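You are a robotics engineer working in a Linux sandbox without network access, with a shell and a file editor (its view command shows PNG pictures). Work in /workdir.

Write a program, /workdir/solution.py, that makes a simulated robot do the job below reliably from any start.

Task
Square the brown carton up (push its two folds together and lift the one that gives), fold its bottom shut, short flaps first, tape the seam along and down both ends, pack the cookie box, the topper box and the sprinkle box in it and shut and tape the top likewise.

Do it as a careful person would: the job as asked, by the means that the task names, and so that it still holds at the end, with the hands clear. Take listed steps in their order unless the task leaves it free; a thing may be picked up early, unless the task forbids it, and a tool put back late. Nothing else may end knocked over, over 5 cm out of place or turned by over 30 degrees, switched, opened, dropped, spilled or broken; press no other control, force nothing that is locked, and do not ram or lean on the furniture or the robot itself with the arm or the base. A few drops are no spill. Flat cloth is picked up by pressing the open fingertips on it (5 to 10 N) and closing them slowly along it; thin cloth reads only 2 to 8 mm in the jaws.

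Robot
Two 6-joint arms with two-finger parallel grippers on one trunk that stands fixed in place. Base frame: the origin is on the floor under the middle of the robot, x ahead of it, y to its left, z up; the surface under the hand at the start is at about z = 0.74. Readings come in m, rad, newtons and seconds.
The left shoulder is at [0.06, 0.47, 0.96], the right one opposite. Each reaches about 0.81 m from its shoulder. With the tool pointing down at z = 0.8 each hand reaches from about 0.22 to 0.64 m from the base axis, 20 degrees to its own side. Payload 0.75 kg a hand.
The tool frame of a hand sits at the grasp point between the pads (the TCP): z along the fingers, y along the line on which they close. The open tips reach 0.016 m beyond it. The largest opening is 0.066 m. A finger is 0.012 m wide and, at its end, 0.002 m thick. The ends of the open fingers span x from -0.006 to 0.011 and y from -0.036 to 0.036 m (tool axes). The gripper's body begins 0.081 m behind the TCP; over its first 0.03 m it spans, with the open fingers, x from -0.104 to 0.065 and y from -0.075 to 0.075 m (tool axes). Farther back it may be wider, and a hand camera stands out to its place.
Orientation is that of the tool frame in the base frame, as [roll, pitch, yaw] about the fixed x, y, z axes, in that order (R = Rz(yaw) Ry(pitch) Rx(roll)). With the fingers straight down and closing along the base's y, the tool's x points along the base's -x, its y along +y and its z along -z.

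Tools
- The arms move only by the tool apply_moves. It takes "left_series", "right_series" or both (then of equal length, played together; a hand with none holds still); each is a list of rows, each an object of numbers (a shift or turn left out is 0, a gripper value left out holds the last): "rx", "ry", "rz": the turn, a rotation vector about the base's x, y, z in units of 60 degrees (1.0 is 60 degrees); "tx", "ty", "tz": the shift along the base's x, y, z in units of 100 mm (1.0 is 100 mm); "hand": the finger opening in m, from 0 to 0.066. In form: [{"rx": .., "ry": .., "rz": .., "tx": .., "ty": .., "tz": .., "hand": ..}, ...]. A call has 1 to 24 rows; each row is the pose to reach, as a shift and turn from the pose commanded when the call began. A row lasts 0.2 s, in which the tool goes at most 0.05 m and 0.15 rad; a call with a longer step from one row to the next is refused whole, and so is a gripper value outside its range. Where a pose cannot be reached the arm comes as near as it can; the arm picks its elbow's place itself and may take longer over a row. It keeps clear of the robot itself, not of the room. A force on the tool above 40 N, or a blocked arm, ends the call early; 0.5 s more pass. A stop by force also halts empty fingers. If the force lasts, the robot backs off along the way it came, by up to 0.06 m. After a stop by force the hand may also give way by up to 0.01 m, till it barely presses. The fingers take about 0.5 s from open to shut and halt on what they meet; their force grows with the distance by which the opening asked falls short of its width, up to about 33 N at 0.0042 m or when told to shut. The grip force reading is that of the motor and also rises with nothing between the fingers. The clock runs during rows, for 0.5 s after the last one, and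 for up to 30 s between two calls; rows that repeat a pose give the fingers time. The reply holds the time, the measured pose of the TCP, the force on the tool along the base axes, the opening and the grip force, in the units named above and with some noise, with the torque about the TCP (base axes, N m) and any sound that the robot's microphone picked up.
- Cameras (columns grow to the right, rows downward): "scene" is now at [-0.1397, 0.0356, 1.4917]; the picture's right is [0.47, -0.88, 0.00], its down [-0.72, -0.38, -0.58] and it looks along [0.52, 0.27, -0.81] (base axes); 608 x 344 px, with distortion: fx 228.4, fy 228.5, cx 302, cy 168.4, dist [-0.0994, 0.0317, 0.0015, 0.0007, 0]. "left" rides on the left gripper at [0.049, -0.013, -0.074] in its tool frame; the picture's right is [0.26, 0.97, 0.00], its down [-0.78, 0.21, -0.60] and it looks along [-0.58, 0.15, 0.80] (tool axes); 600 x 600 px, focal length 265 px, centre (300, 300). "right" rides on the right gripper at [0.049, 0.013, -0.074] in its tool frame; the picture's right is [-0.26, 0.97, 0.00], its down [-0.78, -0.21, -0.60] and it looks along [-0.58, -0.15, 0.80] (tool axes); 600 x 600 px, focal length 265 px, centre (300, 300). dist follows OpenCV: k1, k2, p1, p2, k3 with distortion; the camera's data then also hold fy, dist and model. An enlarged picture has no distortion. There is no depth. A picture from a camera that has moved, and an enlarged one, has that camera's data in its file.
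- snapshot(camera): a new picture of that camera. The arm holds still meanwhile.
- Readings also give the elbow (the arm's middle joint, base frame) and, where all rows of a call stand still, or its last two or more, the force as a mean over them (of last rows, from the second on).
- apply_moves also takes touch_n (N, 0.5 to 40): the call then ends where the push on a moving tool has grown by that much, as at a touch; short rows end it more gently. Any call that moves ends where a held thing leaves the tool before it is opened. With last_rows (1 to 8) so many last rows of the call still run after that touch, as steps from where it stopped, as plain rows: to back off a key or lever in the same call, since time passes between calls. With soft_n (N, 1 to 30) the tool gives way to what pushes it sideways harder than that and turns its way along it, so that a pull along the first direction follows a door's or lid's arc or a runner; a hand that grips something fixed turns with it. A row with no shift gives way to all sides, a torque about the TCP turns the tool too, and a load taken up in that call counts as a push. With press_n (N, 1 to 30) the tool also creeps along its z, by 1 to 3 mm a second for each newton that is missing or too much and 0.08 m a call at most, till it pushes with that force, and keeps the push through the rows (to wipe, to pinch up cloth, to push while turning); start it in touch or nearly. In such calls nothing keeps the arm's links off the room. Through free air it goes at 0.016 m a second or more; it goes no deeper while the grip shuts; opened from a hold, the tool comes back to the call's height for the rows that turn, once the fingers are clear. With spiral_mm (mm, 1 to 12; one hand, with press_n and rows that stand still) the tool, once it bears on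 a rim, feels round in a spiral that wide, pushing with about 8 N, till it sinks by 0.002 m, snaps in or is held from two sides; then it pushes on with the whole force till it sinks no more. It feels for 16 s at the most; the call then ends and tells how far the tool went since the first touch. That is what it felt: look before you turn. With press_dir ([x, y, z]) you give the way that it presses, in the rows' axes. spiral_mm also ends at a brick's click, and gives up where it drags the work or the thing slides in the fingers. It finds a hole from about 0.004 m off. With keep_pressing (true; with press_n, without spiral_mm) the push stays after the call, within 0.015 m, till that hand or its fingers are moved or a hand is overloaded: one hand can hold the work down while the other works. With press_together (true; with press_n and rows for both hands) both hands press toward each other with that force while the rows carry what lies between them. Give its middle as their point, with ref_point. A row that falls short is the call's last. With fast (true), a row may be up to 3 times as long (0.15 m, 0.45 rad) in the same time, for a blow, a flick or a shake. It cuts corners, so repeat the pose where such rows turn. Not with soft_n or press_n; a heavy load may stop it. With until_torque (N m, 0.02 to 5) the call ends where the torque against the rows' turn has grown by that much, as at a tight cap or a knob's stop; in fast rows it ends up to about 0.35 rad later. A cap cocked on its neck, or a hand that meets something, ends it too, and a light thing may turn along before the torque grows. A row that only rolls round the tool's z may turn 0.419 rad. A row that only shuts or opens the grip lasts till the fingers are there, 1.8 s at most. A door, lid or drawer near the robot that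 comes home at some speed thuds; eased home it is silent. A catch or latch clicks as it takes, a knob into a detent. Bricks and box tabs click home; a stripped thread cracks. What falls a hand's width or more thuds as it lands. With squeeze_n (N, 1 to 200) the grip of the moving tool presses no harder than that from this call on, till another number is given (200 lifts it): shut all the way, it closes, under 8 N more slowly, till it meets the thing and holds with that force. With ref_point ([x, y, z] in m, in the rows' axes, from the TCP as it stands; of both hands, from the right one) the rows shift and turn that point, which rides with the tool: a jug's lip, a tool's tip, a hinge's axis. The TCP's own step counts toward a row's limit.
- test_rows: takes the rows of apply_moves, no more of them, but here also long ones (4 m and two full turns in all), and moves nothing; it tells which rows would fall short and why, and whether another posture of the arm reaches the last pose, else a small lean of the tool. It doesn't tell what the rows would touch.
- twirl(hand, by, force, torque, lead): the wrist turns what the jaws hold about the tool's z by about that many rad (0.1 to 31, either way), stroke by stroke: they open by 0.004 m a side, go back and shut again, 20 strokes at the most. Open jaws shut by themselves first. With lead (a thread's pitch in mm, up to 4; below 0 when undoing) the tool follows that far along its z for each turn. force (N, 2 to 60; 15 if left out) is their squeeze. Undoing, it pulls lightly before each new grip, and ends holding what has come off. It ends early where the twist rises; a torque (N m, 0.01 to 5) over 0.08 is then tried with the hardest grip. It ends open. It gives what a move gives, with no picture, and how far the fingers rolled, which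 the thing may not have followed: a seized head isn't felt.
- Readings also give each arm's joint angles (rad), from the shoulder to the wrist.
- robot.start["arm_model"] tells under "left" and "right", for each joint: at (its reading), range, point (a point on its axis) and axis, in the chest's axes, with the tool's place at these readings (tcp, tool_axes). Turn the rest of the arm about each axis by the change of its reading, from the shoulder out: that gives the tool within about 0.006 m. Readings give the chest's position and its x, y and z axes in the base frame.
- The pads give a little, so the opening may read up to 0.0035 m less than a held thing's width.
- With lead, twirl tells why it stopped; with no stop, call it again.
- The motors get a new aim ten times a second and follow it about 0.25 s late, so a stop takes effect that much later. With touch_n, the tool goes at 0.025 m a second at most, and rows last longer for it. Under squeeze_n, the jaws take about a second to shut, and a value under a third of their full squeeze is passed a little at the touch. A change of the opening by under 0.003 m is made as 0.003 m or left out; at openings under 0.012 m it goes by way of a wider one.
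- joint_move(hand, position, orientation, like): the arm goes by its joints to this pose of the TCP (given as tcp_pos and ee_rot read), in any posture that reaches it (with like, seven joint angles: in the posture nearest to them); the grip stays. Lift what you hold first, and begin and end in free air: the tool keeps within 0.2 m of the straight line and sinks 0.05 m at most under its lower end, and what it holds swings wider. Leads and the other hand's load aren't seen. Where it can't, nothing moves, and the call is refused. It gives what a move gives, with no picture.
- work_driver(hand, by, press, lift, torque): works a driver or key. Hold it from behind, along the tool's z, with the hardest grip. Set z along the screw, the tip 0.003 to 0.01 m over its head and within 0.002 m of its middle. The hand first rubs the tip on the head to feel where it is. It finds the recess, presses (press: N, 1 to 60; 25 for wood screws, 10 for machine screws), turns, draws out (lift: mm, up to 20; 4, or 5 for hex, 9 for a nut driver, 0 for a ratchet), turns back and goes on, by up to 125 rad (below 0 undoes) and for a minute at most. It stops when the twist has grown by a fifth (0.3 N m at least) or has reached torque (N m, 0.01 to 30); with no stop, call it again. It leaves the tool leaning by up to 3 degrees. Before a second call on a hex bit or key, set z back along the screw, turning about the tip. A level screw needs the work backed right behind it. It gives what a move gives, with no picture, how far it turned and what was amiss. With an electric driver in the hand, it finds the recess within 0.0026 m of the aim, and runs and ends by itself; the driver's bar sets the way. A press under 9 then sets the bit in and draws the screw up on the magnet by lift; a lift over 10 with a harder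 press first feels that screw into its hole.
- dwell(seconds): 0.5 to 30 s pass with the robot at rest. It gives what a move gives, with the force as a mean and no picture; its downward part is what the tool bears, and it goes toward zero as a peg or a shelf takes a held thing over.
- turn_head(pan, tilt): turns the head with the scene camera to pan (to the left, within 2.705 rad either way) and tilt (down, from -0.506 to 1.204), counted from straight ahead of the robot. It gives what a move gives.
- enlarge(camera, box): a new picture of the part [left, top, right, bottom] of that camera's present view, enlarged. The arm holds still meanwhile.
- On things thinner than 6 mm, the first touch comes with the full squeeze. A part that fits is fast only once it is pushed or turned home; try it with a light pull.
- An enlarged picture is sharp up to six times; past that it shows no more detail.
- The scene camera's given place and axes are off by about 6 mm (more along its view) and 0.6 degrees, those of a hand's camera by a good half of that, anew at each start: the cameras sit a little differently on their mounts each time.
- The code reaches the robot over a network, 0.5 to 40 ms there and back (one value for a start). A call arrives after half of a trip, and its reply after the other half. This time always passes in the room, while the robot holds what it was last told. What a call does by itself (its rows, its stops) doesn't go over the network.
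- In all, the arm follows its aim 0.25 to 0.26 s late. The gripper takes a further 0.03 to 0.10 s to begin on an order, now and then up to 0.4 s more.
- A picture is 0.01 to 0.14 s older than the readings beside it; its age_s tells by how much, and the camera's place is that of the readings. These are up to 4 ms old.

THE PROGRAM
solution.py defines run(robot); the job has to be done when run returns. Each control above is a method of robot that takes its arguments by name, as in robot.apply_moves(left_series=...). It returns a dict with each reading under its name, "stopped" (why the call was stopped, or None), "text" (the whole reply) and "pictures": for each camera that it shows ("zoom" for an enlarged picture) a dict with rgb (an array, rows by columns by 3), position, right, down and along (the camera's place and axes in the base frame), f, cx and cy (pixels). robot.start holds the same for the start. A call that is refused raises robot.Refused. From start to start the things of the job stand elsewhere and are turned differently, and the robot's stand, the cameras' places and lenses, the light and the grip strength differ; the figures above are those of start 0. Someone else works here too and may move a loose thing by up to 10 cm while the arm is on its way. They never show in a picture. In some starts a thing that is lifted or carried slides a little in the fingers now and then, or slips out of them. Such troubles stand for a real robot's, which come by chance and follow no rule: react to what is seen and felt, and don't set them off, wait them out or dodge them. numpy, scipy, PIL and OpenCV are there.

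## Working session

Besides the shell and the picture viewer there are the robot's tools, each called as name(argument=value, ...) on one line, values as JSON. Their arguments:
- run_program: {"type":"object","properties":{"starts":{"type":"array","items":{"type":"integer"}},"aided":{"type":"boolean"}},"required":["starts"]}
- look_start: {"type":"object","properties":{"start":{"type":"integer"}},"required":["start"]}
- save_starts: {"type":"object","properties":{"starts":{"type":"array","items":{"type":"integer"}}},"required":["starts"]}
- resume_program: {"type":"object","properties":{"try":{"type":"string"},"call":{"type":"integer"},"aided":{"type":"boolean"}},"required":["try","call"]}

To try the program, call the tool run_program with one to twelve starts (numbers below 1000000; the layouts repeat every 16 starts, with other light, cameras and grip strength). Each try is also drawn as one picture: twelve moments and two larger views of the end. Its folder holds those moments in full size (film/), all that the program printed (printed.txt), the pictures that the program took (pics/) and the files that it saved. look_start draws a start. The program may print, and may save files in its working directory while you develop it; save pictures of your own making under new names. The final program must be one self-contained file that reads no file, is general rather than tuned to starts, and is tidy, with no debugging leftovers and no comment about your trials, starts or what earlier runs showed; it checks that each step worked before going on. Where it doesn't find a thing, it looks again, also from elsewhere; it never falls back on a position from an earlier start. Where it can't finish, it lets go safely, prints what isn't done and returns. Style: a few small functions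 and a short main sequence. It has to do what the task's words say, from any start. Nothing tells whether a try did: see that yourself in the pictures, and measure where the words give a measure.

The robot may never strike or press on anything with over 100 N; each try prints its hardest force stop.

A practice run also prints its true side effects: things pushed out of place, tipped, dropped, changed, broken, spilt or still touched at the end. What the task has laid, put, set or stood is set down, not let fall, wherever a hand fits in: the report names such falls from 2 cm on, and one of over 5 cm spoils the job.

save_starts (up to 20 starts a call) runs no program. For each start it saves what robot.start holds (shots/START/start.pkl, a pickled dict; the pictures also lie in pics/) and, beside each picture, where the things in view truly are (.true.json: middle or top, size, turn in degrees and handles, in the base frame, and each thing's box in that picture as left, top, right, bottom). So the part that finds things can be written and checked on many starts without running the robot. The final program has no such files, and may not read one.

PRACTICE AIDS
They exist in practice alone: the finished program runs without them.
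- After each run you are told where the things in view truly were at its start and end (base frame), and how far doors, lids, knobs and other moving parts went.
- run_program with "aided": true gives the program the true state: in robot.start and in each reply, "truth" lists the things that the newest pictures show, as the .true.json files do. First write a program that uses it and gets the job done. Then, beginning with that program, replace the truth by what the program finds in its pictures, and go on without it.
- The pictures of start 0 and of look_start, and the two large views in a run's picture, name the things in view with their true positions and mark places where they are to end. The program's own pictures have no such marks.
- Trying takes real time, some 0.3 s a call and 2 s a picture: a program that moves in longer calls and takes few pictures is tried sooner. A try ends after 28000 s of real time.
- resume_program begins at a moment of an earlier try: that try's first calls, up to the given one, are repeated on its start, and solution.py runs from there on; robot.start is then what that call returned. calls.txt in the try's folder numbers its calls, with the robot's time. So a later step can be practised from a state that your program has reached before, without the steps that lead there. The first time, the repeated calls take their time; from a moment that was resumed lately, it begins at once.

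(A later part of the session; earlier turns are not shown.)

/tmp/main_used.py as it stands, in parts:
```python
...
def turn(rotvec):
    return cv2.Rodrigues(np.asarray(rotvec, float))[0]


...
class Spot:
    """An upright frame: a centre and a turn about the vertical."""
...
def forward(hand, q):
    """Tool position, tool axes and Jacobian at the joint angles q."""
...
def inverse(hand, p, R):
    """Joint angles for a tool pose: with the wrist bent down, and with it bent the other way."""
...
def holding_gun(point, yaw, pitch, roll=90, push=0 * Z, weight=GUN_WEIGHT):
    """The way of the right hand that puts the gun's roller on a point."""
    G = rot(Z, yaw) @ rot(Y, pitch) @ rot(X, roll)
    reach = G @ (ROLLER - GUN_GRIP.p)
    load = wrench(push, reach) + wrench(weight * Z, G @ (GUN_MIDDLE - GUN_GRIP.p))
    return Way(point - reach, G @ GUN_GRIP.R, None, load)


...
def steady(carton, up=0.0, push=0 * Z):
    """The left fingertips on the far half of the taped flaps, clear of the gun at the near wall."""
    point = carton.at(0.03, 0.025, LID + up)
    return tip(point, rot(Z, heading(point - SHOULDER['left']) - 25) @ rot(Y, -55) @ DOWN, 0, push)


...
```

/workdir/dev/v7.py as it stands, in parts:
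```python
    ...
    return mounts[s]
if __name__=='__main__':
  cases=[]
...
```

```bash
cd /workdir; ls runs/062_start34 runs/066_start41; tail -5 runs/062_start34/printed.txt; sed -n '/== tape2/,$p' runs/066_start41/log.txt | sed -n '38,90p' | cut -c1-220; grep -n "gun" runs/066_start41/log.txt | head -3; sed -n '/== tape2/,$p' runs/066_start44/log.txt | grep -v "bear \[[-0-9]* 62" | cut -c1-170
```

```text
runs/062_start34:
calls.txt
film
film.png
log.txt
main_used.py
pics
printed.txt
see
solution.py
st

runs/066_start41:
calls.txt
film
film.png
log.txt
main_used.py
pics
printed.txt
see
solution.py
st
Trouble: a hand does not reach its place
Trouble: a hand does not reach its place
Trouble: a hand does not reach its place
Trouble: a hand does not reach its place
FAILED gun Trouble('gave up') ['g:9'] rt 921
[366 620s] top shut: ft90 lt90 
 see[370] tape@right [14 13 13 13]
 see[370] tape@right [16 8 0 0 0 0 0 1 16 16 16 16 16 16 16 16 16 16 16 16 16 17 16 17]
 see[370] tape@right [10 10 11 10]
 see[371] carton top shut [505 -55] -51 skew0 fl-45,-45 q0.97 err[-4 -1]0.4
[371 626s] top shut: ft90 lt90 lw92 c=[509 -54 790] y-52 t0 
 see[374] gun [477 -301]-37 q0.52 err[8 9]-1.4
 see[374] gun [518 -66]237 q0.29 err[-96 222]-86.6
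 see[375] gun [478 -301]-38 q0.53 err[10 9]-1.6
 see[375] gun [521 -69]238 q0.18 err[-92 222]-86.4
 see[376] gun@right [462 -355]8 q0.28 err[28 -44]44.1
 see[376] gun@right [459 -309]318 q0.68 err[-2 -9]-5.9
  ?? 378 right limit [ 0.429  0.203  1.93  -3.079 -0.897  1.123] [ 0.416 -0.297  0.883]
  ?? 379 right limit [ 0.429  0.203  1.93  -3.079 -0.897  1.123] [ 0.416 -0.297  0.883]
 see[380] gun [489 -324]-43 q0.70 err[32 -3]-7.3
 see[380] gun [489 -324]-43 q0.70 err[32 -3]-7.3
  ?? 381 right limit [ 0.429  0.24   1.955 -3.076 -0.835  1.118] [ 0.416 -0.297  0.863]
 see[383] gun [479 -303]-38 q0.52 err[11 8]-1.9
 see[383] gun [520 -66]234 q0.26 err[-95 224]-90.1
 see[384] gun [472 -308]-42 q0.52 err[8 0]-5.6
 see[384] gun [530 -4]188 q0.25 err[-123 280]-136.2
 see[385] gun@right [459 -309]-42 q0.77 err[-1 -8]-5.5
  ?? 387 right limit [ 0.427  0.206  1.927 -3.078 -0.898  1.115] [ 0.416 -0.297  0.883]
  ?? 388 right limit [ 0.427  0.206  1.927 -3.078 -0.898  1.115] [ 0.416 -0.297  0.883]
 see[389] gun [486 -321]-43 q0.72 err[28 -3]-6.9
 see[389] gun [486 -321]-43 q0.72 err[28 -3]-6.9
  ?? 390 right limit [ 0.427  0.243  1.951 -3.075 -0.837  1.11 ] [ 0.416 -0.297  0.863]
 see[392] gun [479 -306]-39 q0.52 err[13 6]-3.0
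 see[392] gun [519 -66]234 q0.25 err[-95 223]-89.6
 see[393] gun [477 -301]-36 q0.52 err[8 9]-0.5
 see[393] gun [532 -7]181 q0.26 err[-120 279]-142.8
 see[394] gun@right [458 -308]-41 q0.76 err[-2 -8]-5.3
  ?? 396 right limit [ 0.429  0.203  1.931 -3.078 -0.897  1.112] [ 0.415 -0.297  0.883]
  ?? 397 right limit [ 0.429  0.203  1.931 -3.078 -0.897  1.112] [ 0.415 -0.297  0.883]
 see[398] gun [473 -312]-43 q0.78 err[11 -3]-7.1
  ?? 399 right limit [ 0.429  0.36   2.001 -3.061 -0.671  1.089] [ 0.415 -0.297  0.808]
  ?? 400 right limit [ 0.429  0.474  2.013 -3.045 -0.545  1.069] [ 0.415 -0.297  0.763]
  !! 400 stopped in row 3 (right hand): the force on the tool passed its limit at 46 N (the readings are from after the stop); th {}
Trouble: stopped in row 3 (right hand): the force on the tool passed its limit at 46 N (the readings are from after the stop); the commanded pose is now the measured one
[400 679s] trouble: Bb90 Bt90 Bw88 fb90 ft90 lb90 lt90 rb90 rt90 rw92 c=[512 -59 790] y-51 t0 l[4 0 -1]w60 r[0 0 0]w29 
  ?? 402 right limit [ 0.43   0.357  1.979 -3.036 -0.598  1.047] [ 0.436 -0.284  0.817]
  ?? 403 right limit [ 0.43   0.224  1.919 -3.058 -0.79   1.075] [ 0.436 -0.284  0.882]
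 see[405] carton top shut [508 -58] -52 skew0 fl-45,-45 q0.97 err[-5 1]-0.4
[405 687s] top shut: Bb90 Bt90 Bw88 fb90 ft90 lb90 lt90 lw92 rb90 rt90 rw92 c=[512 -59 790] y-51 t0 l[4 0 -1]w60 
 see[407] gun [493 -304]-43 q0.53 err[10 0]-5.8
 see[407] gun [519 -70]241 q0.25 err[-110 202]-82.3
 see[408] gun [495 -295]-38 q0.53 err[7 7]-1.5
 see[408] gun [527 -69]221 q0.19 err[-104 207]-101.8
 see[409] gun@right [478 -303]-43 q0.79 err[-2 -9]-5.7
  ?? 411 right limit [ 0.424  0.26   1.845 -3.082 -0.925  1.135] [ 0.435 -0.291  0.883]
  ?? 412 right limit [ 0.424  0.26   1.845 -3.082 -0.925  1.135] [ 0.435 -0.291  0.883]
 see[413] gun [506 -309]-41 q0.77 err[24 3]-3.9
  ?? 414 right limit [ 0.424  0.295  1.87  -3.079 -0.865  1.131] [ 0.435 -0.291  0.863]
3: see[17] gun [453 -325]3 q0.90 err[-3 -1]-0.7
55:[102 184s] gun gripped: Bb90 Bt2 Bw88 fb90 ft-1 lb94 lw92 rb94 c=[388 15 864] y-28 t0 l[5 2 -1]w60 r[0 0 2]w27 
88:== gun call 173 t=292 rt=961
== tape2 call 328 t=579 rt=1746
 see[329] carton top shut [513 -63] -52 skew-0 fl-45,-45 q0.92 err[0 8]0.6
[329 579s] top shut: Bb90 Bt90 Bw89 fb90 ft90 lb90 lt90 lw91 rb90 rt90 rw91 c=[513 -71 790] y-52 t0 l[-2 1 -4]w60 
[337 592s] gun gripped: Bb90 Bt90 Bw90 fb90 ft90 lt90 rb90 rt90 rw90 c=[513 -71 790] y-52 t0 l[4 3 -4]w60 r[0 1 1]w27 
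[338 595s] reared: Bb90 Bt90 Bw90 fb90 ft90 lb90 lt90 rb90 rt90 rw90 c=[513 -71 790] y-52 t0 l[4 3 -4]w60 r[-2 0 1]w22 
 see[347] roller err[-7 1] -0 -1 q0.81
[347] felt top [85 62 -35] true[81 -45 61] cant[0 0] lag[0 1 -3] sh[0 0 4]-45 Tq0.38 w21.8 c[1 -9 0]-0 g[-51 -6 -16] 
[353] bear [125 2 -52] true[126 4 8] cant[0 0] lag[1 -1 -7] sh[7 4 4]+0 Tq-0.73 w22.0 c[1 -9 0]-0 g[-52 -5 -17] 
[354] bear [125 30 -52] true[126 0 23] cant[0 0] lag[3 2 2] sh[6 4 4]-1 Tq-0.88 w22.0 c[2 -9 0]-0 rip g[-52 -3 -17] 
  !! 355 None {'heard': 'rip, snap'}
[355] far top [119 102 -49] true[81 4 99] cant[3 0] lag[38 0 -3] sh[4 4 4]+2 Tq-0.17 w22.0 c[3 -10 0]-0 rip, snap g[-52 -4 -17] 
 see[361] roller err[-5 2] -0 -1 q0.65
[361] felt top [85 62 0] true[89 3 61] cant[0 -1] lag[-1 3 -1] sh[4 4 6]+0 Tq0.18 w21.8 c[2 -9 0]-0 g[-47 -8 -16] 
[364] far edge [119 62 0] true[119 2 55] cant[0 1] lag[-5 2 6] sh[-4 0 5]+4 Tq0.04 w21.8 c[2 -9 0]-0 rip g[-46 -8 -15] 
[374] near top [-127 62 8] true[-128 -1 51] cant[1 1] lag[1 3 10] sh[-4 0 4]+0 Tq0.14 w21.8 c[2 -9 0]-0 g[-47 -11 -12] 
 see[383] roller err[3 6] 3 -0 q0.79
[383] felt top [-90 62 80] true[-90 5 62] cant[4 0] lag[3 -5 -3] sh[-4 0 -1]+0 Tq-0.06 w21.8 c[-1 -9 0]-1 g[-38 -4 -10] 
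  !! 389 None {'heard': 'snap, rip'}
[391] bear [-125 42 80] true[-125 7 50] cant[4 0] lag[-2 -4 -9] sh[-10 3 -1]+0 Tq0.43 w22.0 c[-1 -9 0]-1 g[-39 -5 -8] 
[392] bear [-125 45 80] true[-120 0 56] cant[3 0] lag[-5 -3 -12] sh[-8 3 -1]-4 Tq-0.20 w21.8 c[-1 -9 0]-1 rip g[-39 -5 -7] 
[393] bear [-125 24 80] true[-120 2 54] cant[3 -1] lag[0 -6 -28] sh[-3 3 -1]-3 Tq-0.69 w22.0 c[-1 -9 0]-1 g[-39 -3 -7] 
[394] bear [-125 4 74] true[-122 3 51] cant[4 -2] lag[4 -7 -37] sh[-3 3 -1]-6 Tq-0.89 w22.7 c[-1 -9 0]-1 g[-40 0 -8] 
[398] cut [-130 5 30] true[-143 -13 1] cant[5 3] lag[5 4 0] sh[-18 3 -1]-7 Tq0.62 w21.8 c[-1 -9 0]-1 g[-45 -10 -9] 
  !! 399 None {'heard': 'snap'}
 see[407] carton top shut [518 -67] -51 skew0 fl-45,-45 q0.91
[407 695s] top shut: ft90 lt90 
 see[411] tape@right [13 12 11 11]
 see[411] tape@right [16 0 0 13 16 16 16 16 16 16 16 16 16 16 16 16 16 16 16 16 16 17 16 16]
 see[411] tape@right [-1 2 10 11]
 see[412] carton top shut [517 -67] -50 skew-0 fl-45,-45 q0.91 err[3 6]1.5
[412 704s] top shut: ft90 lt90 lw90 c=[515 -73 790] y-52 t0 
 see[415] gun [446 -316]16 q0.92 err[8 3]-0.0
[421 720s] gun gripped: Bb90 Bt90 Bw90 fb90 ft90 lt90 rb90 rt90 rw90 c=[519 -77 790] y-52 t0 l[3 -1 -3]w60 r[1 2 1]w27 
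[422 724s] reared: Bb90 Bt90 Bw90 fb90 ft90 lb90 lt90 rb90 rt90 rw90 c=[519 -77 790] y-52 t0 l[3 -1 -3]w60 r[1 -2 2]w22 
 see[429] roller err[-4 1] 1 -0 q0.64
[429] felt top [85 62 0] true[80 6 62] cant[1 -1] lag[3 0 -3] sh[0 0 6]+0 Tq0.23 w21.8 c[3 -9 0]-1 g[-46 -8 -16] 
[432] far edge [119 62 0] true[117 3 56] cant[0 0] lag[-4 0 4] sh[-3 1 6]+1 Tq-0.04 w21.8 c[3 -9 0]-1 rip g[-47 -8 -15] 
  !! 442 None {'heard': 'snap'}
[442] near top [-127 62 8] true[-129 -5 51] cant[1 1] lag[2 3 10] sh[-3 1 4]-3 Tq0.15 w21.8 c[3 -9 0]-1 snap g[-47 -11 -12] 
 see[450] roller err[3 8] 2 0 q0.78
[450] felt top [-90 62 80] true[-89 4 62] cant[4 0] lag[3 -4 -3] sh[-3 1 0]+0 Tq-0.11 w21.8 c[-1 -8 0]-1 g[-38 -5 -9] 
[458] bear [-125 42 80] true[-124 4 50] cant[3 -1] lag[-2 -3 -9] sh[-10 1 0]+0 Tq0.45 w22.0 c[0 -9 0]-1 rip g[-38 -5 -8] 
[459] bear [-125 45 80] true[-117 0 57] cant[2 -1] lag[-7 -3 -12] sh[-8 1 0]-3 Tq-0.18 w21.8 c[0 -9 0]-1 g[-38 -4 -8] 
[460] bear [-125 24 80] true[-120 0 53] cant[2 -2] lag[2 -6 -25] sh[-1 1 0]-3 Tq-0.82 w22.0 c[0 -9 0]-1 g[-39 -2 -7] 
[461] bear [-125 4 74] true[-122 -1 49] cant[4 -2] lag[4 -6 -33] sh[-3 1 0]-6 Tq-0.93 w23.1 c[0 -9 0]-1 g[-40 1 -8] 
[465] cut [-130 5 30] true[-144 -14 0] cant[4 3] lag[5 2 1] sh[-17 1 0]-6 Tq0.45 w22.0 c[0 -9 0]-1 g[-44 -12 -9] 
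  !! 466 None {'heard': 'snap'}
 see[474] carton top shut [522 -72] -51 skew0 fl-45,-45 q0.90 err[3 6]1.1
[474 801s] top shut: ft90 lt90 lw90 c=[519 -78 790] y-52 t0 
 see[478] tape@right [13 12 12 11]
 see[478] tape@right [16 1 0 12 16 16 16 16 16 16 16 16 17 16 16 16 16 16 16 16 16 16 17 17]
 see[478] tape@right [0 1 10 11]
 see[479] carton top shut [521 -73] -50 skew-0 fl-45,-45 q0.90 err[2 5]1.9
[479 809s] top shut: ft90 lt90 lw90 c=[519 -78 790] y-52 t0 
 see[482] gun [446 -313]15 q0.92 err[8 4]-1.2
[488 826s] gun gripped: Bb90 Bt90 Bw90 fb90 ft90 lt90 rb90 rt90 rw90 c=[524 -85 790] y-52 t0 l[2 -1 -3]w60 r[0 1 0]w27 
[489 829s] reared: Bb90 Bt90 Bw90 fb90 ft90 lb90 lt90 rb90 rt90 rw90 c=[525 -85 790] y-52 t0 l[2 0 -3]w60 r[1 0 2]w22 
 see[496] roller err[-5 4] -1 2 q0.64
[496] felt top [85 62 0] true[80 6 61] cant[1 -2] lag[-1 2 -3] sh[0 0 5]+0 Tq0.18 w21.8 c[3 -9 0]-1 rip g[-47 -8 -16] 
[499] far edge [119 62 0] true[121 -1 54] cant[1 1] lag[-6 1 6] sh[-1 -4 4]+3 Tq-0.01 w21.8 c[3 -9 0]-1 rip g[-48 -8 -15] 
  !! 508 None {'heard': 'snap, rip'}
[509] near top [-127 62 8] true[-129 -14 49] cant[1 3] lag[2 5 12] sh[-1 -4 3]-1 Tq0.18 w21.8 c[3 -9 0]-1 g[-48 -12 -10] 
 see[516] roller err[7 9] 3 -2 q0.80
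[516] felt top [-90 62 80] true[-88 -7 62] cant[3 0] lag[2 -3 -3] sh[-1 -4 2]+0 Tq-0.16 w21.8 c[-2 -8 0]-1 g[-40 -5 -9] 
  ?? 519 left wrist 0.594 [ 0.556 -0.071  0.909]
  ?? 520 left wrist 0.590 [ 0.556 -0.071  0.86 ]
  ?? 521 left wrist 0.590 [ 0.556 -0.071  0.849]
  ?? 522 left wrist 0.590 [ 0.556 -0.071  0.849]
  ?? 523 left wrist 0.590 [ 0.556 -0.071  0.849]
  ?? 524 left wrist 0.590 [ 0.556 -0.071  0.849]
[524] bear [-125 42 80] true[-124 5 52] cant[3 0] lag[-2 -5 -9] sh[-9 4 2]+0 Tq0.28 w22.0 c[-2 -8 0]-1 g[-40 -6 -7] 
  ?? 525 left wrist 0.590 [ 0.556 -0.071  0.849]
[525] bear [-125 45 80] true[-117 0 58] cant[3 0] lag[-7 -2 -12] sh[-7 4 2]-5 Tq-0.00 w21.8 c[-2 -8 0]-1 g[-40 -5 -7] 
  ?? 526 left wrist 0.590 [ 0.556 -0.071  0.849]
[526] bear [-125 24 80] true[-119 -1 54] cant[3 -1] lag[2 -5 -24] sh[0 4 2]-2 Tq-0.78 w22.0 c[-2 -8 0]-1 g[-41 -2 -7] 
  ?? 527 left wrist 0.590 [ 0.556 -0.071  0.849]
[527] bear [-125 4 74] true[-121 -2 50] cant[3 -2] lag[4 -6 -32] sh[-2 4 2]-5 Tq-0.99 w22.9 c[-2 -8 0]-1 g[-42 1 -6] 
  ?? 528 left wrist 0.590 [ 0.556 -0.071  0.849]
  ?? 529 left wrist 0.590 [ 0.556 -0.071  0.849]
  ?? 530 left wrist 0.590 [ 0.556 -0.071  0.849]
  ?? 531 left wrist 0.590 [ 0.556 -0.071  0.849]
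[531] cut [-130 5 30] true[-141 -16 2] cant[5 4] lag[4 4 3] sh[-17 4 2]-6 Tq0.55 w21.8 c[-1 -8 0]-1 g[-46 -11 -8] 
  ?? 532 left wrist 0.590 [ 0.556 -0.071  0.849]
  !! 532 None {'heard': 'snap'}
  ?? 538 left wrist 0.585 [ 0.552 -0.067  0.869]
 see[540] carton top shut [528 -80] -51 skew-0 fl-45,-45 q0.88
[540 906s] top shut: ft90 lt90 
 see[544] tape@right [13 12 11 11]
 see[544] tape@right [16 16 16 16 16 16 16 16 16 16 16 16 16 16 16 16 16 16 16 16 16 16 16 16]
 see[544] tape@right [-1 3 10 11]
 see[545] carton top shut [528 -80] -51 skew0 fl-45,-45 q0.88
[545 914s] top shut: ft90 lt90 
 see[546] gun [450 -314]16 q0.92 err[8 4]-0.7
[552 926s] gun gripped: fb90 ft90 lb90 lt90 lw90 c=[525 -86 790] y-51 t0 r[-1 1 0]w27 
[553 929s] reared: Bb90 Bt90 fb90 ft90 lb90 lt90 lw90 rt90 c=[525 -86 790] y-52 t0 r[0 0 1]w22 
 see[563] roller err[-5 2] -2 1 q0.77
[563] felt top [-90 62 80] true[-82 10 61] cant[6 -1] lag[4 -3 -3] sh[0 0 -1]+0 Tq-0.17 w21.8 c[-2 -8 0]-1 g[-40 -4 -11] 
  ?? 566 left wrist 0.601 [ 0.563 -0.075  0.909]
  ?? 567 left wrist 0.598 [ 0.563 -0.075  0.86 ]
  ?? 568 left wrist 0.598 [ 0.563 -0.075  0.849]
  ?? 569 left wrist 0.598 [ 0.563 -0.075  0.849]
  ?? 570 left wrist 0.598 [ 0.563 -0.075  0.849]
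  ?? 571 left wrist 0.598 [ 0.563 -0.075  0.849]
[571] bear [-125 42 80] true[-123 9 53] cant[2 -1] lag[-3 -4 -12] sh[-8 2 -1]+0 Tq0.24 w22.0 c[-1 -9 0]-0 g[-40 -4 -9] 
  ?? 572 left wrist 0.598 [ 0.563 -0.075  0.849]
[572] bear [-125 45 80] true[-117 6 57] cant[2 -1] lag[-6 -4 -12] sh[-5 2 -1]-4 Tq-0.11 w21.8 c[-1 -9 0]-0 rip g[-41 -4 -9] 
  ?? 573 left wrist 0.598 [ 0.563 -0.075  0.849]
[573] bear [-125 24 80] true[-119 4 54] cant[3 -2] lag[2 -4 -25] sh[1 2 -1]-4 Tq-0.77 w22.0 c[-1 -9 0]-0 g[-41 -1 -9] 
  ?? 574 left wrist 0.598 [ 0.563 -0.075  0.849]
[574] bear [-125 4 74] true[-123 6 46] cant[3 -2] lag[5 -5 -27] sh[-1 2 -1]-4 Tq-1.08 w23.5 c[-1 -9 0]-0 g[-42 3 -8] 
  ?? 575 left wrist 0.598 [ 0.563 -0.075  0.849]
  ?? 576 left wrist 0.598 [ 0.563 -0.075  0.849]
  ?? 577 left wrist 0.598 [ 0.563 -0.075  0.849]
  ?? 578 left wrist 0.598 [ 0.563 -0.075  0.849]
[578] cut [-130 5 30] true[-140 -6 -2] cant[4 1] lag[5 2 2] sh[-11 2 -1]-5 Tq0.45 w22.0 c[-1 -9 0]-0 g[-46 -13 -11] 
  ?? 579 left wrist 0.598 [ 0.563 -0.075  0.849]
  !! 580 None {'heard': 'snap'}
  ?? 585 left wrist 0.591 [ 0.557 -0.07   0.869]
 see[587] carton top shut [529 -80] -50 skew0 fl-45,-45 q0.88
[587 986s] top shut: ft90 lt90 
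 see[591] tape@right [13 12 11 12]
 see[591] tape@right [16 16 16 16 16 16 17 16 16 16 16 16 16 17 16 16 16 16 16 16 16 16 16 17]
 see[591] tape@right [-1 2 11 11]
Not done: the tape does not look whole on the near end
== gun2 call 591 t=994 rt=3386
 see[592] gun [447 -317]15 q0.91 err[8 3]0.0
stop before end call 592
```

View /workdir/runs/066_start41/film.png

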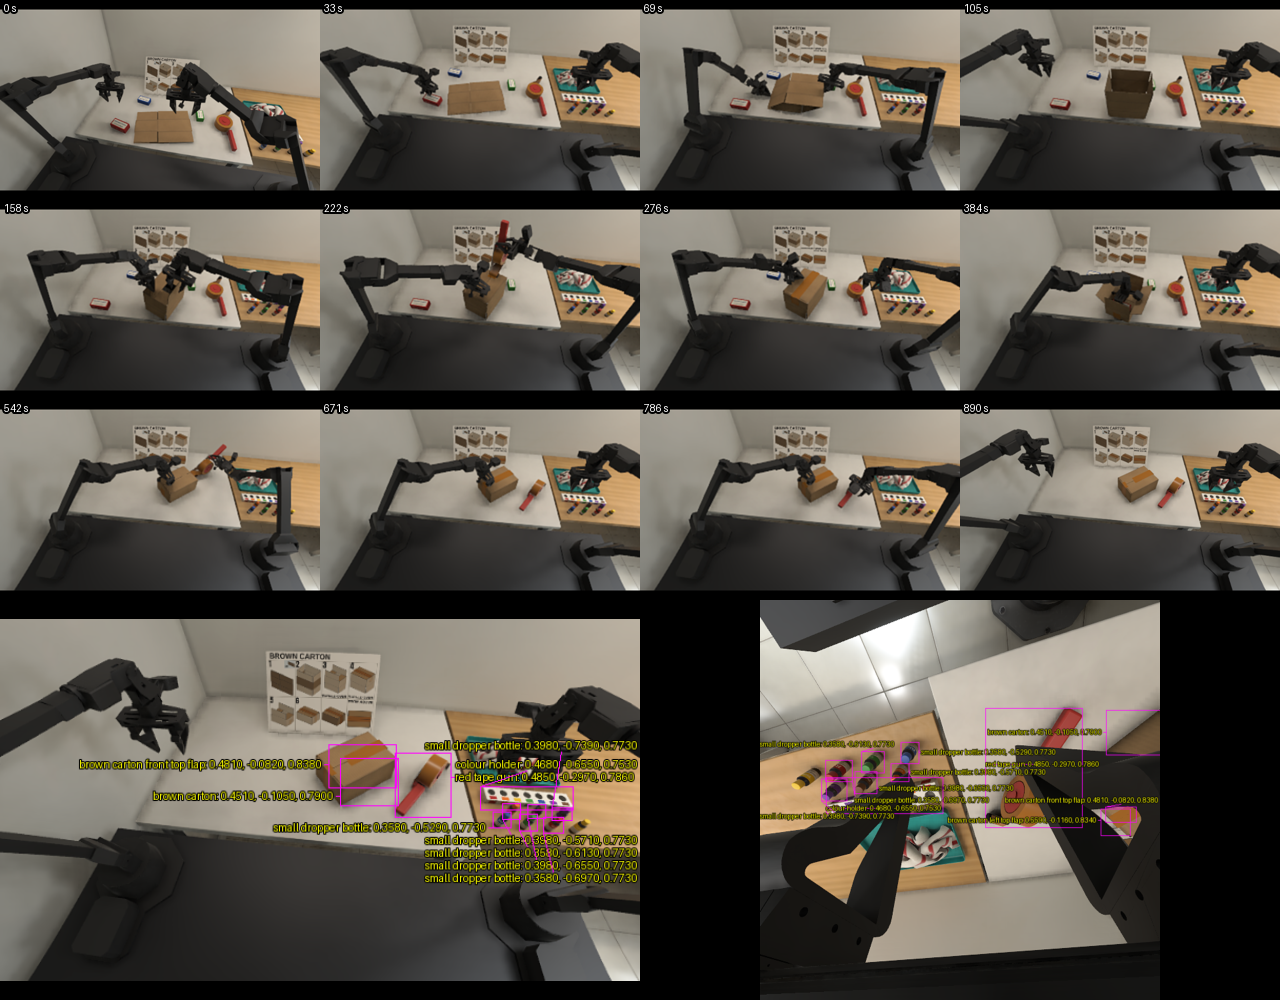

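```bash
cd /workdir/dev; cat > dry4.py <<'E'
from dry import *
import dry
def pts(hand,q):
    p,R,J=m.forward(hand,q); sh=m.SHOULDER[hand]; a=-m.SIDE[hand]*q[0]
    el=sh+m.turn(m.Z*a)@m.turn(m.Y*q[1])@(m.UPPER_ARM*m.vec(np.sin(m.CRANK),0,np.cos(m.CRANK))); wr=p-m.WRIST*R[:,2]
    P=[(el+(wr-el)*s,.035) for s in np.linspace(0,1,8)]+[(wr+(p-wr)*s,.035) for s in (.2,.4)]
    P+=[(p+R@m.vec(*v),r) for v,r in (((0,.06,-.097),.02),((0,-.06,-.097),.02),((.05,0,-.085),.025),((-.085,0,-.1),.025),((0,0,-.03),.015))]
    return np.array([x for x,_ in P]),np.array([r for _,r in P])
def clear(ql,qr):
    (A,a),(B,b)=pts('left',ql),pts('right',qr); D=np.linalg.norm(A[:,None]-B,axis=-1)-a[:,None]-b; i=np.unravel_index(D.argmin(),D.shape); return D.min(),i
def cut(c,lean,x=-.025,st=None):
    w=m.holding_gun(c.at(-m.OUTSIDE+x,0.006,.005),c.yaw+4,90-lean); s=(st or m.steady)(c)
    return clear(m.inverse('left',s.p,s.R)[0],m.inverse('right',w.p,w.R)[1])
if __name__=='__main__':
  for c in ((.507,-.064,-54),(.507,-.05,-49),(.505,-.055,-52),(.513,-.063,-52),(.485,0,-44),(.503,-.065,-42),(.503,-.03,-42)):
    print(c,[(l,round(cut(m.Spot(m.vec(c[0],c[1],.79),c[2]),l)[0],3),tuple(map(int,cut(m.Spot(m.vec(c[0],c[1],.79),c[2]),l)[1]))) for l in (60,45,38,30)])
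  c=m.Spot(m.vec(.37,.01,.864),-27); print('bottom',[(l,round(cut(c,l)[0],3)) for l in (60,45,38,30)])
E
python dry4.py; cd ..; grep -h -A2 "cut \[" runs/066_*/log.txt | grep -o "cut \[.*lag\|'heard.*\|^--" | tr '\n' ' ' | sed 's/--/\n/g' | cut -c1-100; grep -c "out of reach" runs/062_*/log.txt
```

```text
(0.507, -0.064, -54) [(60, np.float64(0.075), (4, 14)), (45, np.float64(0.047), (4, 14)), (38, np.float64(0.042), (4, 14)), (30, np.float64(0.037), (5, 14))]
(0.507, -0.05, -49) [(60, np.float64(0.095), (4, 14)), (45, np.float64(0.067), (4, 14)), (38, np.float64(0.061), (4, 14)), (30, np.float64(0.055), (5, 14))]
(0.505, -0.055, -52) [(60, np.float64(0.085), (4, 14)), (45, np.float64(0.056), (4, 14)), (38, np.float64(0.05), (4, 14)), (30, np.float64(0.044), (5, 14))]
(0.513, -0.063, -52) [(60, np.float64(0.079), (4, 14)), (45, np.float64(0.052), (4, 14)), (38, np.float64(0.047), (4, 14)), (30, np.float64(0.043), (5, 14))]
(0.485, 0, -44) [(60, np.float64(0.124), (4, 14)), (45, np.float64(0.094), (4, 14)), (38, np.float64(0.082), (5, 14)), (30, np.float64(0.072), (5, 14))]
(0.503, -0.065, -42) [(60, np.float64(0.124), (4, 14)), (45, np.float64(0.099), (4, 14)), (38, np.float64(0.093), (5, 14)), (30, np.float64(0.086), (5, 14))]
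(0.503, -0.03, -42) [(60, np.float64(0.124), (4, 14)), (45, np.float64(0.097), (4, 14)), (38, np.float64(0.088), (5, 14)), (30, np.float64(0.08), (5, 14))]
bottom [(60, np.float64(0.17)), (45, np.float64(0.147)), (38, np.float64(0.137)), (30, np.float64(0.125))]
cut [-130 5 30] true[-127 1 0] cant[3 2] lag 
 cut [-130 5 30] true[-164 -8 -49] cant[1 2] lag 
 cut [-130 5 30] true[-137 4 -13] cant[2 0] lag 'heard': 'snap'} 
 cut [-130 5 30] true[-138 5 -16] cant[4 1] lag 'heard': 'snap'} 
 cut [-130 5 30] true[-167 -5 -11] cant[3 3] lag 'heard': 'snap'} 
 cut [-130 5 30] true[-155 -6 -13] cant[4 2] lag 'heard': 'snap'} 
 cut [-130 5 30] true[-149 -11 -14] cant[2 6] lag 'heard': 'snap'} 
 cut [-130 5 30] true[-128 -7 3] cant[2 1] lag 
 cut [-130 5 30] true[-127 -7 -1] cant[2 1] lag 
 cut [-130 5 30] true[-149 -1 -2] cant[1 2] lag 'heard': 'snap'} 
 cut [-130 5 30] true[-134 -4 -6] cant[5 6] lag 
 cut [-130 5 30] true[-133 -18 34] cant[6 6] lag 
 cut [-130 5 30] true[-137 3 -14] cant[4 3] lag 'heard': 'snap'} 
 cut [-130 5 30] true[-147 -9 -3] cant[0 0] lag 'heard': 'snap'} 
 cut [-130 5 30] true[-132 -2 -7] cant[3 2] lag 'heard': 'snap'} 
 cut [-130 5 30] true[-150 -9 -6] cant[2 2] lag 'heard': 'snap'} 
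 cut [-130 5 30] true[-131 -3 -6] cant[3 3] lag 'heard': 'snap'} 
 cut [-130 5 30] true[-143 -13 1] cant[5 3] lag 'heard': 'snap'} 
 cut [-130 5 30] true[-144 -14 0] cant[4 3] lag 'heard': 'snap'} 
 cut [-130 5 30] true[-141 -16 2] cant[5 4] lag 'heard': 'snap'} 
 cut [-130 5 30] true[-140 -6 -2] cant[4 1] lag 'heard': 'snap'} 
runs/062_start22/log.txt:8
runs/062_start24/log.txt:7
runs/062_start26/log.txt:0
runs/062_start31/log.txt:0
runs/062_start32/log.txt:0
runs/062_start33/log.txt:0
runs/062_start34/log.txt:6
runs/062_start35/log.txt:0
runs/062_start36/log.txt:0
runs/062_start37/log.txt:5
runs/062_start39/log.txt:0
runs/062_start43/log.txt:5
```

```bash
cd /workdir/dev; cat > dry5.py <<'E'
from dry4 import *
def marg(c):
    o={}
    def rec(k,v): o[k]=max(o.get(k,-9),v)
    for st,ask,lat in (((m.OUTSIDE+.02,m.LEG,m.FAR_LEAN),0,0),((m.OUTSIDE+.02,m.ABOVE+.015,-40),0,0),((-m.OUTSIDE,m.LEG+.002,74),4,0),((-m.OUTSIDE-.012,m.LEG+.003,69),4,0),((-m.OUTSIDE-.016,.04,80),4,0),((-m.OUTSIDE-.016,m.ABOVE+.015,80),4,0),((-m.OUTSIDE,.024,80),4,0)):
        w=m.holding_gun(c.at(st[0],0,st[1]),c.yaw+ask,90-st[2]); q=m.inverse('right',w.p,w.R)[1]; wr=w.p-m.WRIST*w.R[:,2]; t='F' if st[0]>0 else 'N'
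        rec(t+'wrist',np.linalg.norm(wr-m.SHOULDER['right'])-.585); rec(t+'lim',(.03-min((q-JR[:,0]).min(),(JR[:,1]-q).min()))/4)
        rec('low',np.interp(wr[0],(.17,.19,.21,.23,.26),(.865,.85,.835,.825,.7))-wr[2])
        for s in(-1,1): p=w.p+w.R@m.vec(0,s*.075,-.097); rec('rail',min(.2-p[0],.83-p[2]))
    s=m.steady(c,.06); rec('lw',np.linalg.norm(s.p-m.WRIST*s.R[:,2]-m.SHOULDER['left'])-.585)
    rec('arms',.065-cut(c,30)[0]); return o
for y in (-.065,-.045,-.025,0):
  res=[]
  for x in np.arange(.46,.53,.01):
    for yaw in range(-54,-37,2):
      os_=[marg(m.Spot(m.vec(x+dx,y+dy,.79),yaw+da)) for dx,dy,da in ((.007,.007,3),(.007,.007,-3),(-.007,-.007,3),(-.007,.007,3),(.007,-.007,-3))]
      w={k:max(o[k] for o in os_) for k in os_[0]}; res.append((max(w.values()),x,yaw,w))
  for r in sorted(res,key=lambda r:r[0])[:3]: print(y,'%.3f'%r[1],r[2],' '.join('%s%.0f'%(k,v*1000) for k,v in r[3].items() if v>-.012))
E
python dry5.py
```

```text
-0.065 0.510 -44 Fwrist-10 Flim2 low-11 rail5 lw1 arms4
-0.065 0.490 -46 low-11 rail9 lw-11 arms6
-0.065 0.500 -46 low-11 rail9 lw-4 arms9
-0.045 0.510 -44 Fwrist-8 Flim5 low-11 rail5 arms7
-0.045 0.490 -46 low-11 rail9 arms9
-0.045 0.500 -44 Flim-6 low-11 rail9 arms4
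-0.025 0.500 -44 Flim-3 low-11 rail9 arms7
-0.025 0.510 -44 Fwrist-4 Flim10 low-11 rail5 arms10
-0.025 0.490 -46 low-11 rail9 arms12
0 0.500 -44 Fwrist-9 Flim4 low-11 rail9 Nlim-11 arms12
0 0.490 -44 Flim-8 low-11 rail13 arms9
0 0.490 -46 low-11 rail9 Nwrist-4 Nlim3 arms16
```

```bash
cd /workdir; for d in runs/062_start{26,31,32,33,35,36,37,43} runs/066_start{22,24,29,32,39,41,43,44}; do echo "-- $d"; grep -E "\[-125 (4[0-9]|3[0-9]|2[0-9]) 80\]|see\[[0-9]*\] tape" $d/log.txt | awk '/tape@/{n++; if(n%3==0){sub(/.*tape@right /,""); printf "  => %s\n",$0}; next}{match($0,/\[-125 [0-9]+/); a=substr($0,RSTART+6,RLENGTH-6); match($0,/true\[[^]]*\]/); t=substr($0,RSTART+4,RLENGTH-4); match($0,/lag\[[^]]*\]/); l=substr($0,RSTART+3,RLENGTH-3); split(l,L,/[][ ]+/); match($0,/Tq[-0-9.]*/); printf " %s:%s l%s %s",a,t,L[4],substr($0,RSTART+2,RLENGTH-2)}'; echo; done 2>&1 | grep -v "^$" | cut -c1-200
```

```text
-- runs/062_start26
 37:[-127 -4 34] l1 0.68 20:[-127 -2 20] l-3 0.41  => [9 10 9 10]
 37:[-127 2 26] l1 0.74 20:[-127 -5 16] l-7 0.48  => [12 12 12 11]
-- runs/062_start31
 37:[-125 -3 28] l0 0.67 20:[-120 -24 -2] l4 0.58  => [12 13 11 -1]
 37:[-123 -10 35] l-6 0.59 20:[-123 -16 12] l-4 0.57  => [12 11 12 11]
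 37:[-125 -9 30] l-6 0.53 37:[-123 -18 19] l0 0.55 20:[-123 -16 8] l-6 0.53  => [13 13 12 13]
-- runs/062_start32
 37:[-125 -3 43] l-6 0.71 20:[-124 -9 21] l-3 0.53  => [18 17 17 17]
 37:[-126 -9 29] l0 0.65 20:[-124 -9 19] l-8 0.50  => [14 14 0 -1]
 37:[-119 -11 56] l-10 0.24 37:[-118 -14 57] l-11 0.03 20:[-120 -12 55] l-24 -0.48  => [14 14 3 0]
 37:[-120 -9 56] l-7 0.25 37:[-120 -9 57] l-7 0.17 20:[-121 -6 55] l-22 -0.45  => [12 14 3 1]
-- runs/062_start33
 37:[-129 -27 32] l-3 0.62 37:[-127 -31 23] l3 0.63 20:[-126 -30 8] l0 0.59  => [12 10 9 9]
 37:[-125 -21 14] l1 0.66 20:[-125 -24 0] l-6 0.60  => [0 4 12 12]
 37:[-124 -14 26] l-1 0.69 20:[-127 -45 7] l-6 0.53  => [12 12 11 12]
-- runs/062_start35
 37:[-129 -1 35] l1 0.69 20:[-129 0 21] l-2 0.47  => [13 12 12 13]
 37:[-131 -1 29] l-2 0.42 37:[-128 -12 19] l8 0.59 20:[-128 -8 11] l-2 0.53  => [11 10 3 -1]
 37:[-128 1 38] l-4 0.69 20:[-128 2 21] l-5 0.50  => [11 11 10 10]
-- runs/062_start36
 37:[-125 -1 33] l0 0.64 20:[-125 0 20] l-3 0.39  => [17 16 16 15]
 37:[-126 2 36] l-4 0.70 20:[-126 2 20] l-5 0.45  => [12 13 13 13]
-- runs/062_start37
 37:[-127 -6 29] l8 0.57 20:[-127 -6 16] l2 0.50  => [13 13 13 13]
 37:[-151 4 52] l-37 0.76 20:[-149 8 49] l-52 0.64 37:[-143 3 53] l-39 0.70 20:[-143 6 51] l-54 0.65  => [13 13 13 13]
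-- runs/062_start43
 37:[-126 -5 38] l-2 0.71 20:[-125 -3 21] l-3 0.46  => [11 11 11 10]
 37:[-155 1 52] l-29 0.32 20:[-153 2 52] l-45 0.45  => [0 0 0 0]
 37:[-127 5 31] l-9 0.40 37:[-126 -7 20] l1 0.53 20:[-126 -9 9] l-7 0.44  => [13 13 4 0]
 37:[-94 -12 62] l-12 0.26 37:[-67 -13 62] l-10 -0.32 37:[-62 -13 62] l-10 -0.29 37:[-61 -13 62] l-10 -0.25 20:[-60 -9 60] l-23 -0.60  => [13 13 4 0]
-- runs/066_start22
 42:[-125 0 43] l-4 0.67 45:[-124 -3 41] l-1 0.81 24:[-124 5 29] l-9 0.51  => [12 13 11 11]
 42:[-125 3 46] l-6 0.57 45:[-124 -9 36] l4 0.74 24:[-123 -3 25] l-6 0.54 42:[-125 3 42] l-4 0.53 45:[-124 -4 35] l4 0.69 24:[-124 1 23] l-5 0.47
-- runs/066_start24
 42:[-124 0 0] l-1 0.62 45:[-122 -3 -6] l4 0.57 24:[-122 -7 -28] l-1 0.61  => [-1 -1 -1 -2]
 42:[-124 3 32] l-3 0.63 45:[-122 0 26] l4 0.65 24:[-123 5 11] l-3 0.53  => [9 9 8 7]
 42:[-124 -3 39] l-5 0.58 45:[-122 -8 26] l3 0.62 24:[-121 -3 12] l-4 0.60 42:[-124 -7 39] l-5 0.54 45:[-121 -7 30] l2 0.56 24:[-121 -2 15] l-4 0.56 42:[-123 -4 39] l-6 0.51 45:[-122 -5 31] l3 0.60 24
-- runs/066_start29
 42:[-126 6 29] l1 0.74 45:[-125 3 26] l6 0.83 24:[-126 8 14] l-2 0.51  => [17 16 16 14]
 42:[-120 2 55] l-14 0.42 45:[-121 2 54] l-10 0.14 24:[-122 1 52] l-25 -0.69  => [-1 0 -1 0]
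 42:[-122 12 53] l-12 0.31 45:[-122 7 52] l-9 0.17 24:[-123 7 50] l-24 -0.65  => [-1 0 9 11]
 42:[-125 -11 37] l-1 0.77 45:[-125 -10 38] l1 0.88 24:[-126 -9 20] l-3 0.54  => [11 11 11 11]
-- runs/066_start32
 42:[-125 2 47] l-7 0.54 45:[-121 0 54] l-10 -0.04 24:[-120 1 51] l-22 -0.74  => [0 0 3 17]
 42:[-125 -1 42] l-4 0.64 45:[-124 -5 40] l0 0.76 24:[-124 -5 21] l-2 0.54  => [17 17 18 17]
 42:[-125 4 47] l-5 0.68 45:[-124 -5 40] l2 0.68 24:[-124 3 25] l-4 0.53  => [10 11 11 12]
-- runs/066_start39
 42:[-126 12 48] l-9 0.52 45:[-124 8 50] l-8 0.26 24:[-127 10 29] l-7 0.51  => [10 10 10 10]
 42:[-119 17 55] l-14 -0.10 42:[-113 12 59] l-17 -0.51 42:[-82 15 60] l-17 -0.71 42:[-79 8 59] l-16 -0.60 45:[-80 10 60] l-15 -0.01 24:[-78 8 57] l-30 -0.95 42:[-126 4 41] l-6 0.61 45:[-125 1 36] l3 0
-- runs/066_start41
 42:[-125 5 26] l1 0.68 45:[-125 1 22] l7 0.75 24:[-124 6 9] l-1 0.52  => [13 11 11 12]
 42:[-125 1 46] l-7 0.47 45:[-124 -9 36] l3 0.72 24:[-124 -3 23] l-5 0.54  => [10 10 11 10]
-- runs/066_start43
 42:[-126 1 36] l0 0.68 45:[-125 3 37] l2 0.63 24:[-125 1 18] l-2 0.51  => [13 13 14 14]
 42:[-127 1 44] l-4 0.67 45:[-125 -4 39] l1 0.80 24:[-125 -2 25] l-6 0.48  => [10 9 10 10]
-- runs/066_start44
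 42:[-125 -4 37] l0 0.77 45:[-124 -8 33] l5 0.89 24:[-124 -1 19] l-3 0.50  => [9 10 9 9]
 42:[-125 7 50] l-9 0.43 45:[-120 0 56] l-12 -0.20 24:[-120 2 54] l-28 -0.69  => [-1 2 10 11]
 42:[-124 4 50] l-9 0.45 45:[-117 0 57] l-12 -0.18 24:[-120 0 53] l-25 -0.82  => [0 1 10 11]
 42:[-124 5 52] l-9 0.28 45:[-117 0 58] l-12 -0.00 24:[-119 -1 54] l-24 -0.78  => [-1 3 10 11]
 42:[-123 9 53] l-12 0.24 45:[-117 6 57] l-12 -0.11 24:[-119 4 54] l-25 -0.77  => [-1 2 11 11]
```

```bash
cd /workdir; grep -l "left the tool" runs/*/log.txt runs/*/printed.txt 2>/dev/null | sort -u | head -20; for f in $(grep -l "left the tool" runs/*/log.txt); do echo "-- $f"; grep -B2 -A1 '!!.*left the tool' $f | cut -c1-150; done; grep -n -A3 "^359\|^358" runs/066_start41/calls.txt | cut -c1-300 | head
```

```text
runs/061_start26/log.txt
runs/061_start26/printed.txt
runs/062_start34/log.txt
runs/062_start35/log.txt
runs/062_start35/printed.txt
runs/066_start29/log.txt
runs/066_start29/printed.txt
runs/066_start41/log.txt
runs/066_start41/printed.txt
runs/066_start44/log.txt
runs/066_start44/printed.txt
-- runs/061_start26/log.txt
[285 483s] top shut: Bb90 Bt90 Bw88 fb90 ft90 lb90 lt90 lw92 rb90 rt90 rw92 c=[508 -69 790] y-41 t0 l[-4 -3 0]w60 
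[292 493s] gun gripped: Bb90 Bt90 Bw88 fb90 ft90 lt90 rb90 rt90 rw92 c=[507 -69 790] y-41 t0 l[-4 -3 0]w60 r[0 -1 1]w23 
  !! 293 stopped in row 9 (right hand): the held thing left the tool; the commanded pose is now the measured one {}
FAILED gun2 Trouble('stopped in row 9 (right hand): the held thing left the tool; the commanded pose is now the measured one') ['g:11', 'fetch_gun:111
-- runs/062_start34/log.txt
[163] cut [-130 5 30] true[-127 -12 -1] cant[3 2] lag[2 1 -4] sh[6 -4 -1] Tq0.63 w22.2 c[5 -1 0]0 g[-44 -5 -6] 
  !! 164 None {'heard': 'snap'}
  !! 165 stopped in row 16 (right hand): the held thing left the tool; the commanded pose is now the measured one {'heard': 'thud'}
Trouble: stopped in row 16 (right hand): the held thing left the tool; the commanded pose is now the measured one
-- runs/062_start35/log.txt
[288 572s] top shut: Bb90 Bt90 Bw91 fb90 ft90 lb90 lt92 lw89 rb90 rt90 rw89 c=[514 -71 790] y-44 t0 l[-4 -2 2]w59 
[296 583s] gun gripped: Bb90 Bt90 Bw91 fb90 ft90 lb90 lt92 rb90 rt90 rw89 c=[514 -71 790] y-44 t0 l[0 1 2]w59 r[1 -2 0]w23 
  !! 297 stopped in row 8 (right hand): the held thing left the tool; the commanded pose is now the measured one {}
Trouble: stopped in row 8 (right hand): the held thing left the tool; the commanded pose is now the measured one
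-- runs/066_start29/log.txt
[218 402s] astride: Bt-44 Bw88 ft-50 c=[368 31 790] y-19 t0 l[1 -1 0]w66 coo[-0.6 1.4 27.4] 
[220 405s] gripped: Bt-44 Bw88 ft-50 c=[368 31 790] y-19 t0 l[2 -1 0]w55 coo[-1.7 5.4 15.9] 
  !! 221 stopped in row 5 (left hand): the held thing left the tool; the commanded pose is now the measured one {}
Trouble: stopped in row 5 (left hand): the held thing left the tool; the commanded pose is now the measured one
-- runs/066_start41/log.txt
[357] cut [-130 5 30] true[-147 -9 -3] cant[0 0] lag[5 5 2] sh[-11 -11 0]+0 Tq0.51 w22.4 c[5 -2 0]0 g[-49 -6 -3] 
  !! 358 None {'heard': 'snap'}
  !! 359 stopped in row 20 (right hand): the held thing left the tool; the commanded pose is now the measured one {}
Trouble: stopped in row 20 (right hand): the held thing left the tool; the commanded pose is now the measured one
-- runs/066_start44/log.txt
[215 368s] astride: Bb90 Bt-45 Bw89 ft-51 c=[366 20 790] y-19 t0 l[0 1 0]w66 coo[-8.3 6.3 26.4] 
[217 371s] gripped: Bb90 Bt-45 Bw89 ft-51 c=[366 20 790] y-19 t0 l[-1 2 1]w55 coo[-6.6 3.5 15. ] 
  !! 218 stopped in row 5 (left hand): the held thing left the tool; the commanded pose is now the measured one {}
Trouble: stopped in row 5 (left hand): the held thing left the tool; the commanded pose is now the measured one
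--
[252 426s] astride: Bb90 Bt-45 Bw89 ft-51 c=[366 20 790] y-19 t0 l[0 1 0]w66 top[-6.4 3.7 26.1] 
[254 429s] gripped: Bb90 Bt-45 Bw89 ft-51 c=[366 20 790] y-19 t0 l[-3 3 -4]w49 top[-3.6 3. 18.1] 
  !! 255 stopped in row 6 (left hand): the held thing left the tool; the commanded pose is now the measured one {}
Trouble: stopped in row 6 (left hand): the held thing left the tool; the commanded pose is now the measured one
358:358 603.2 s apply_moves
359:359 608.4 s apply_moves
360-360 609.3 s apply_moves
361-361 610.4 s apply_moves
362-362 614.5 s joint_move
```

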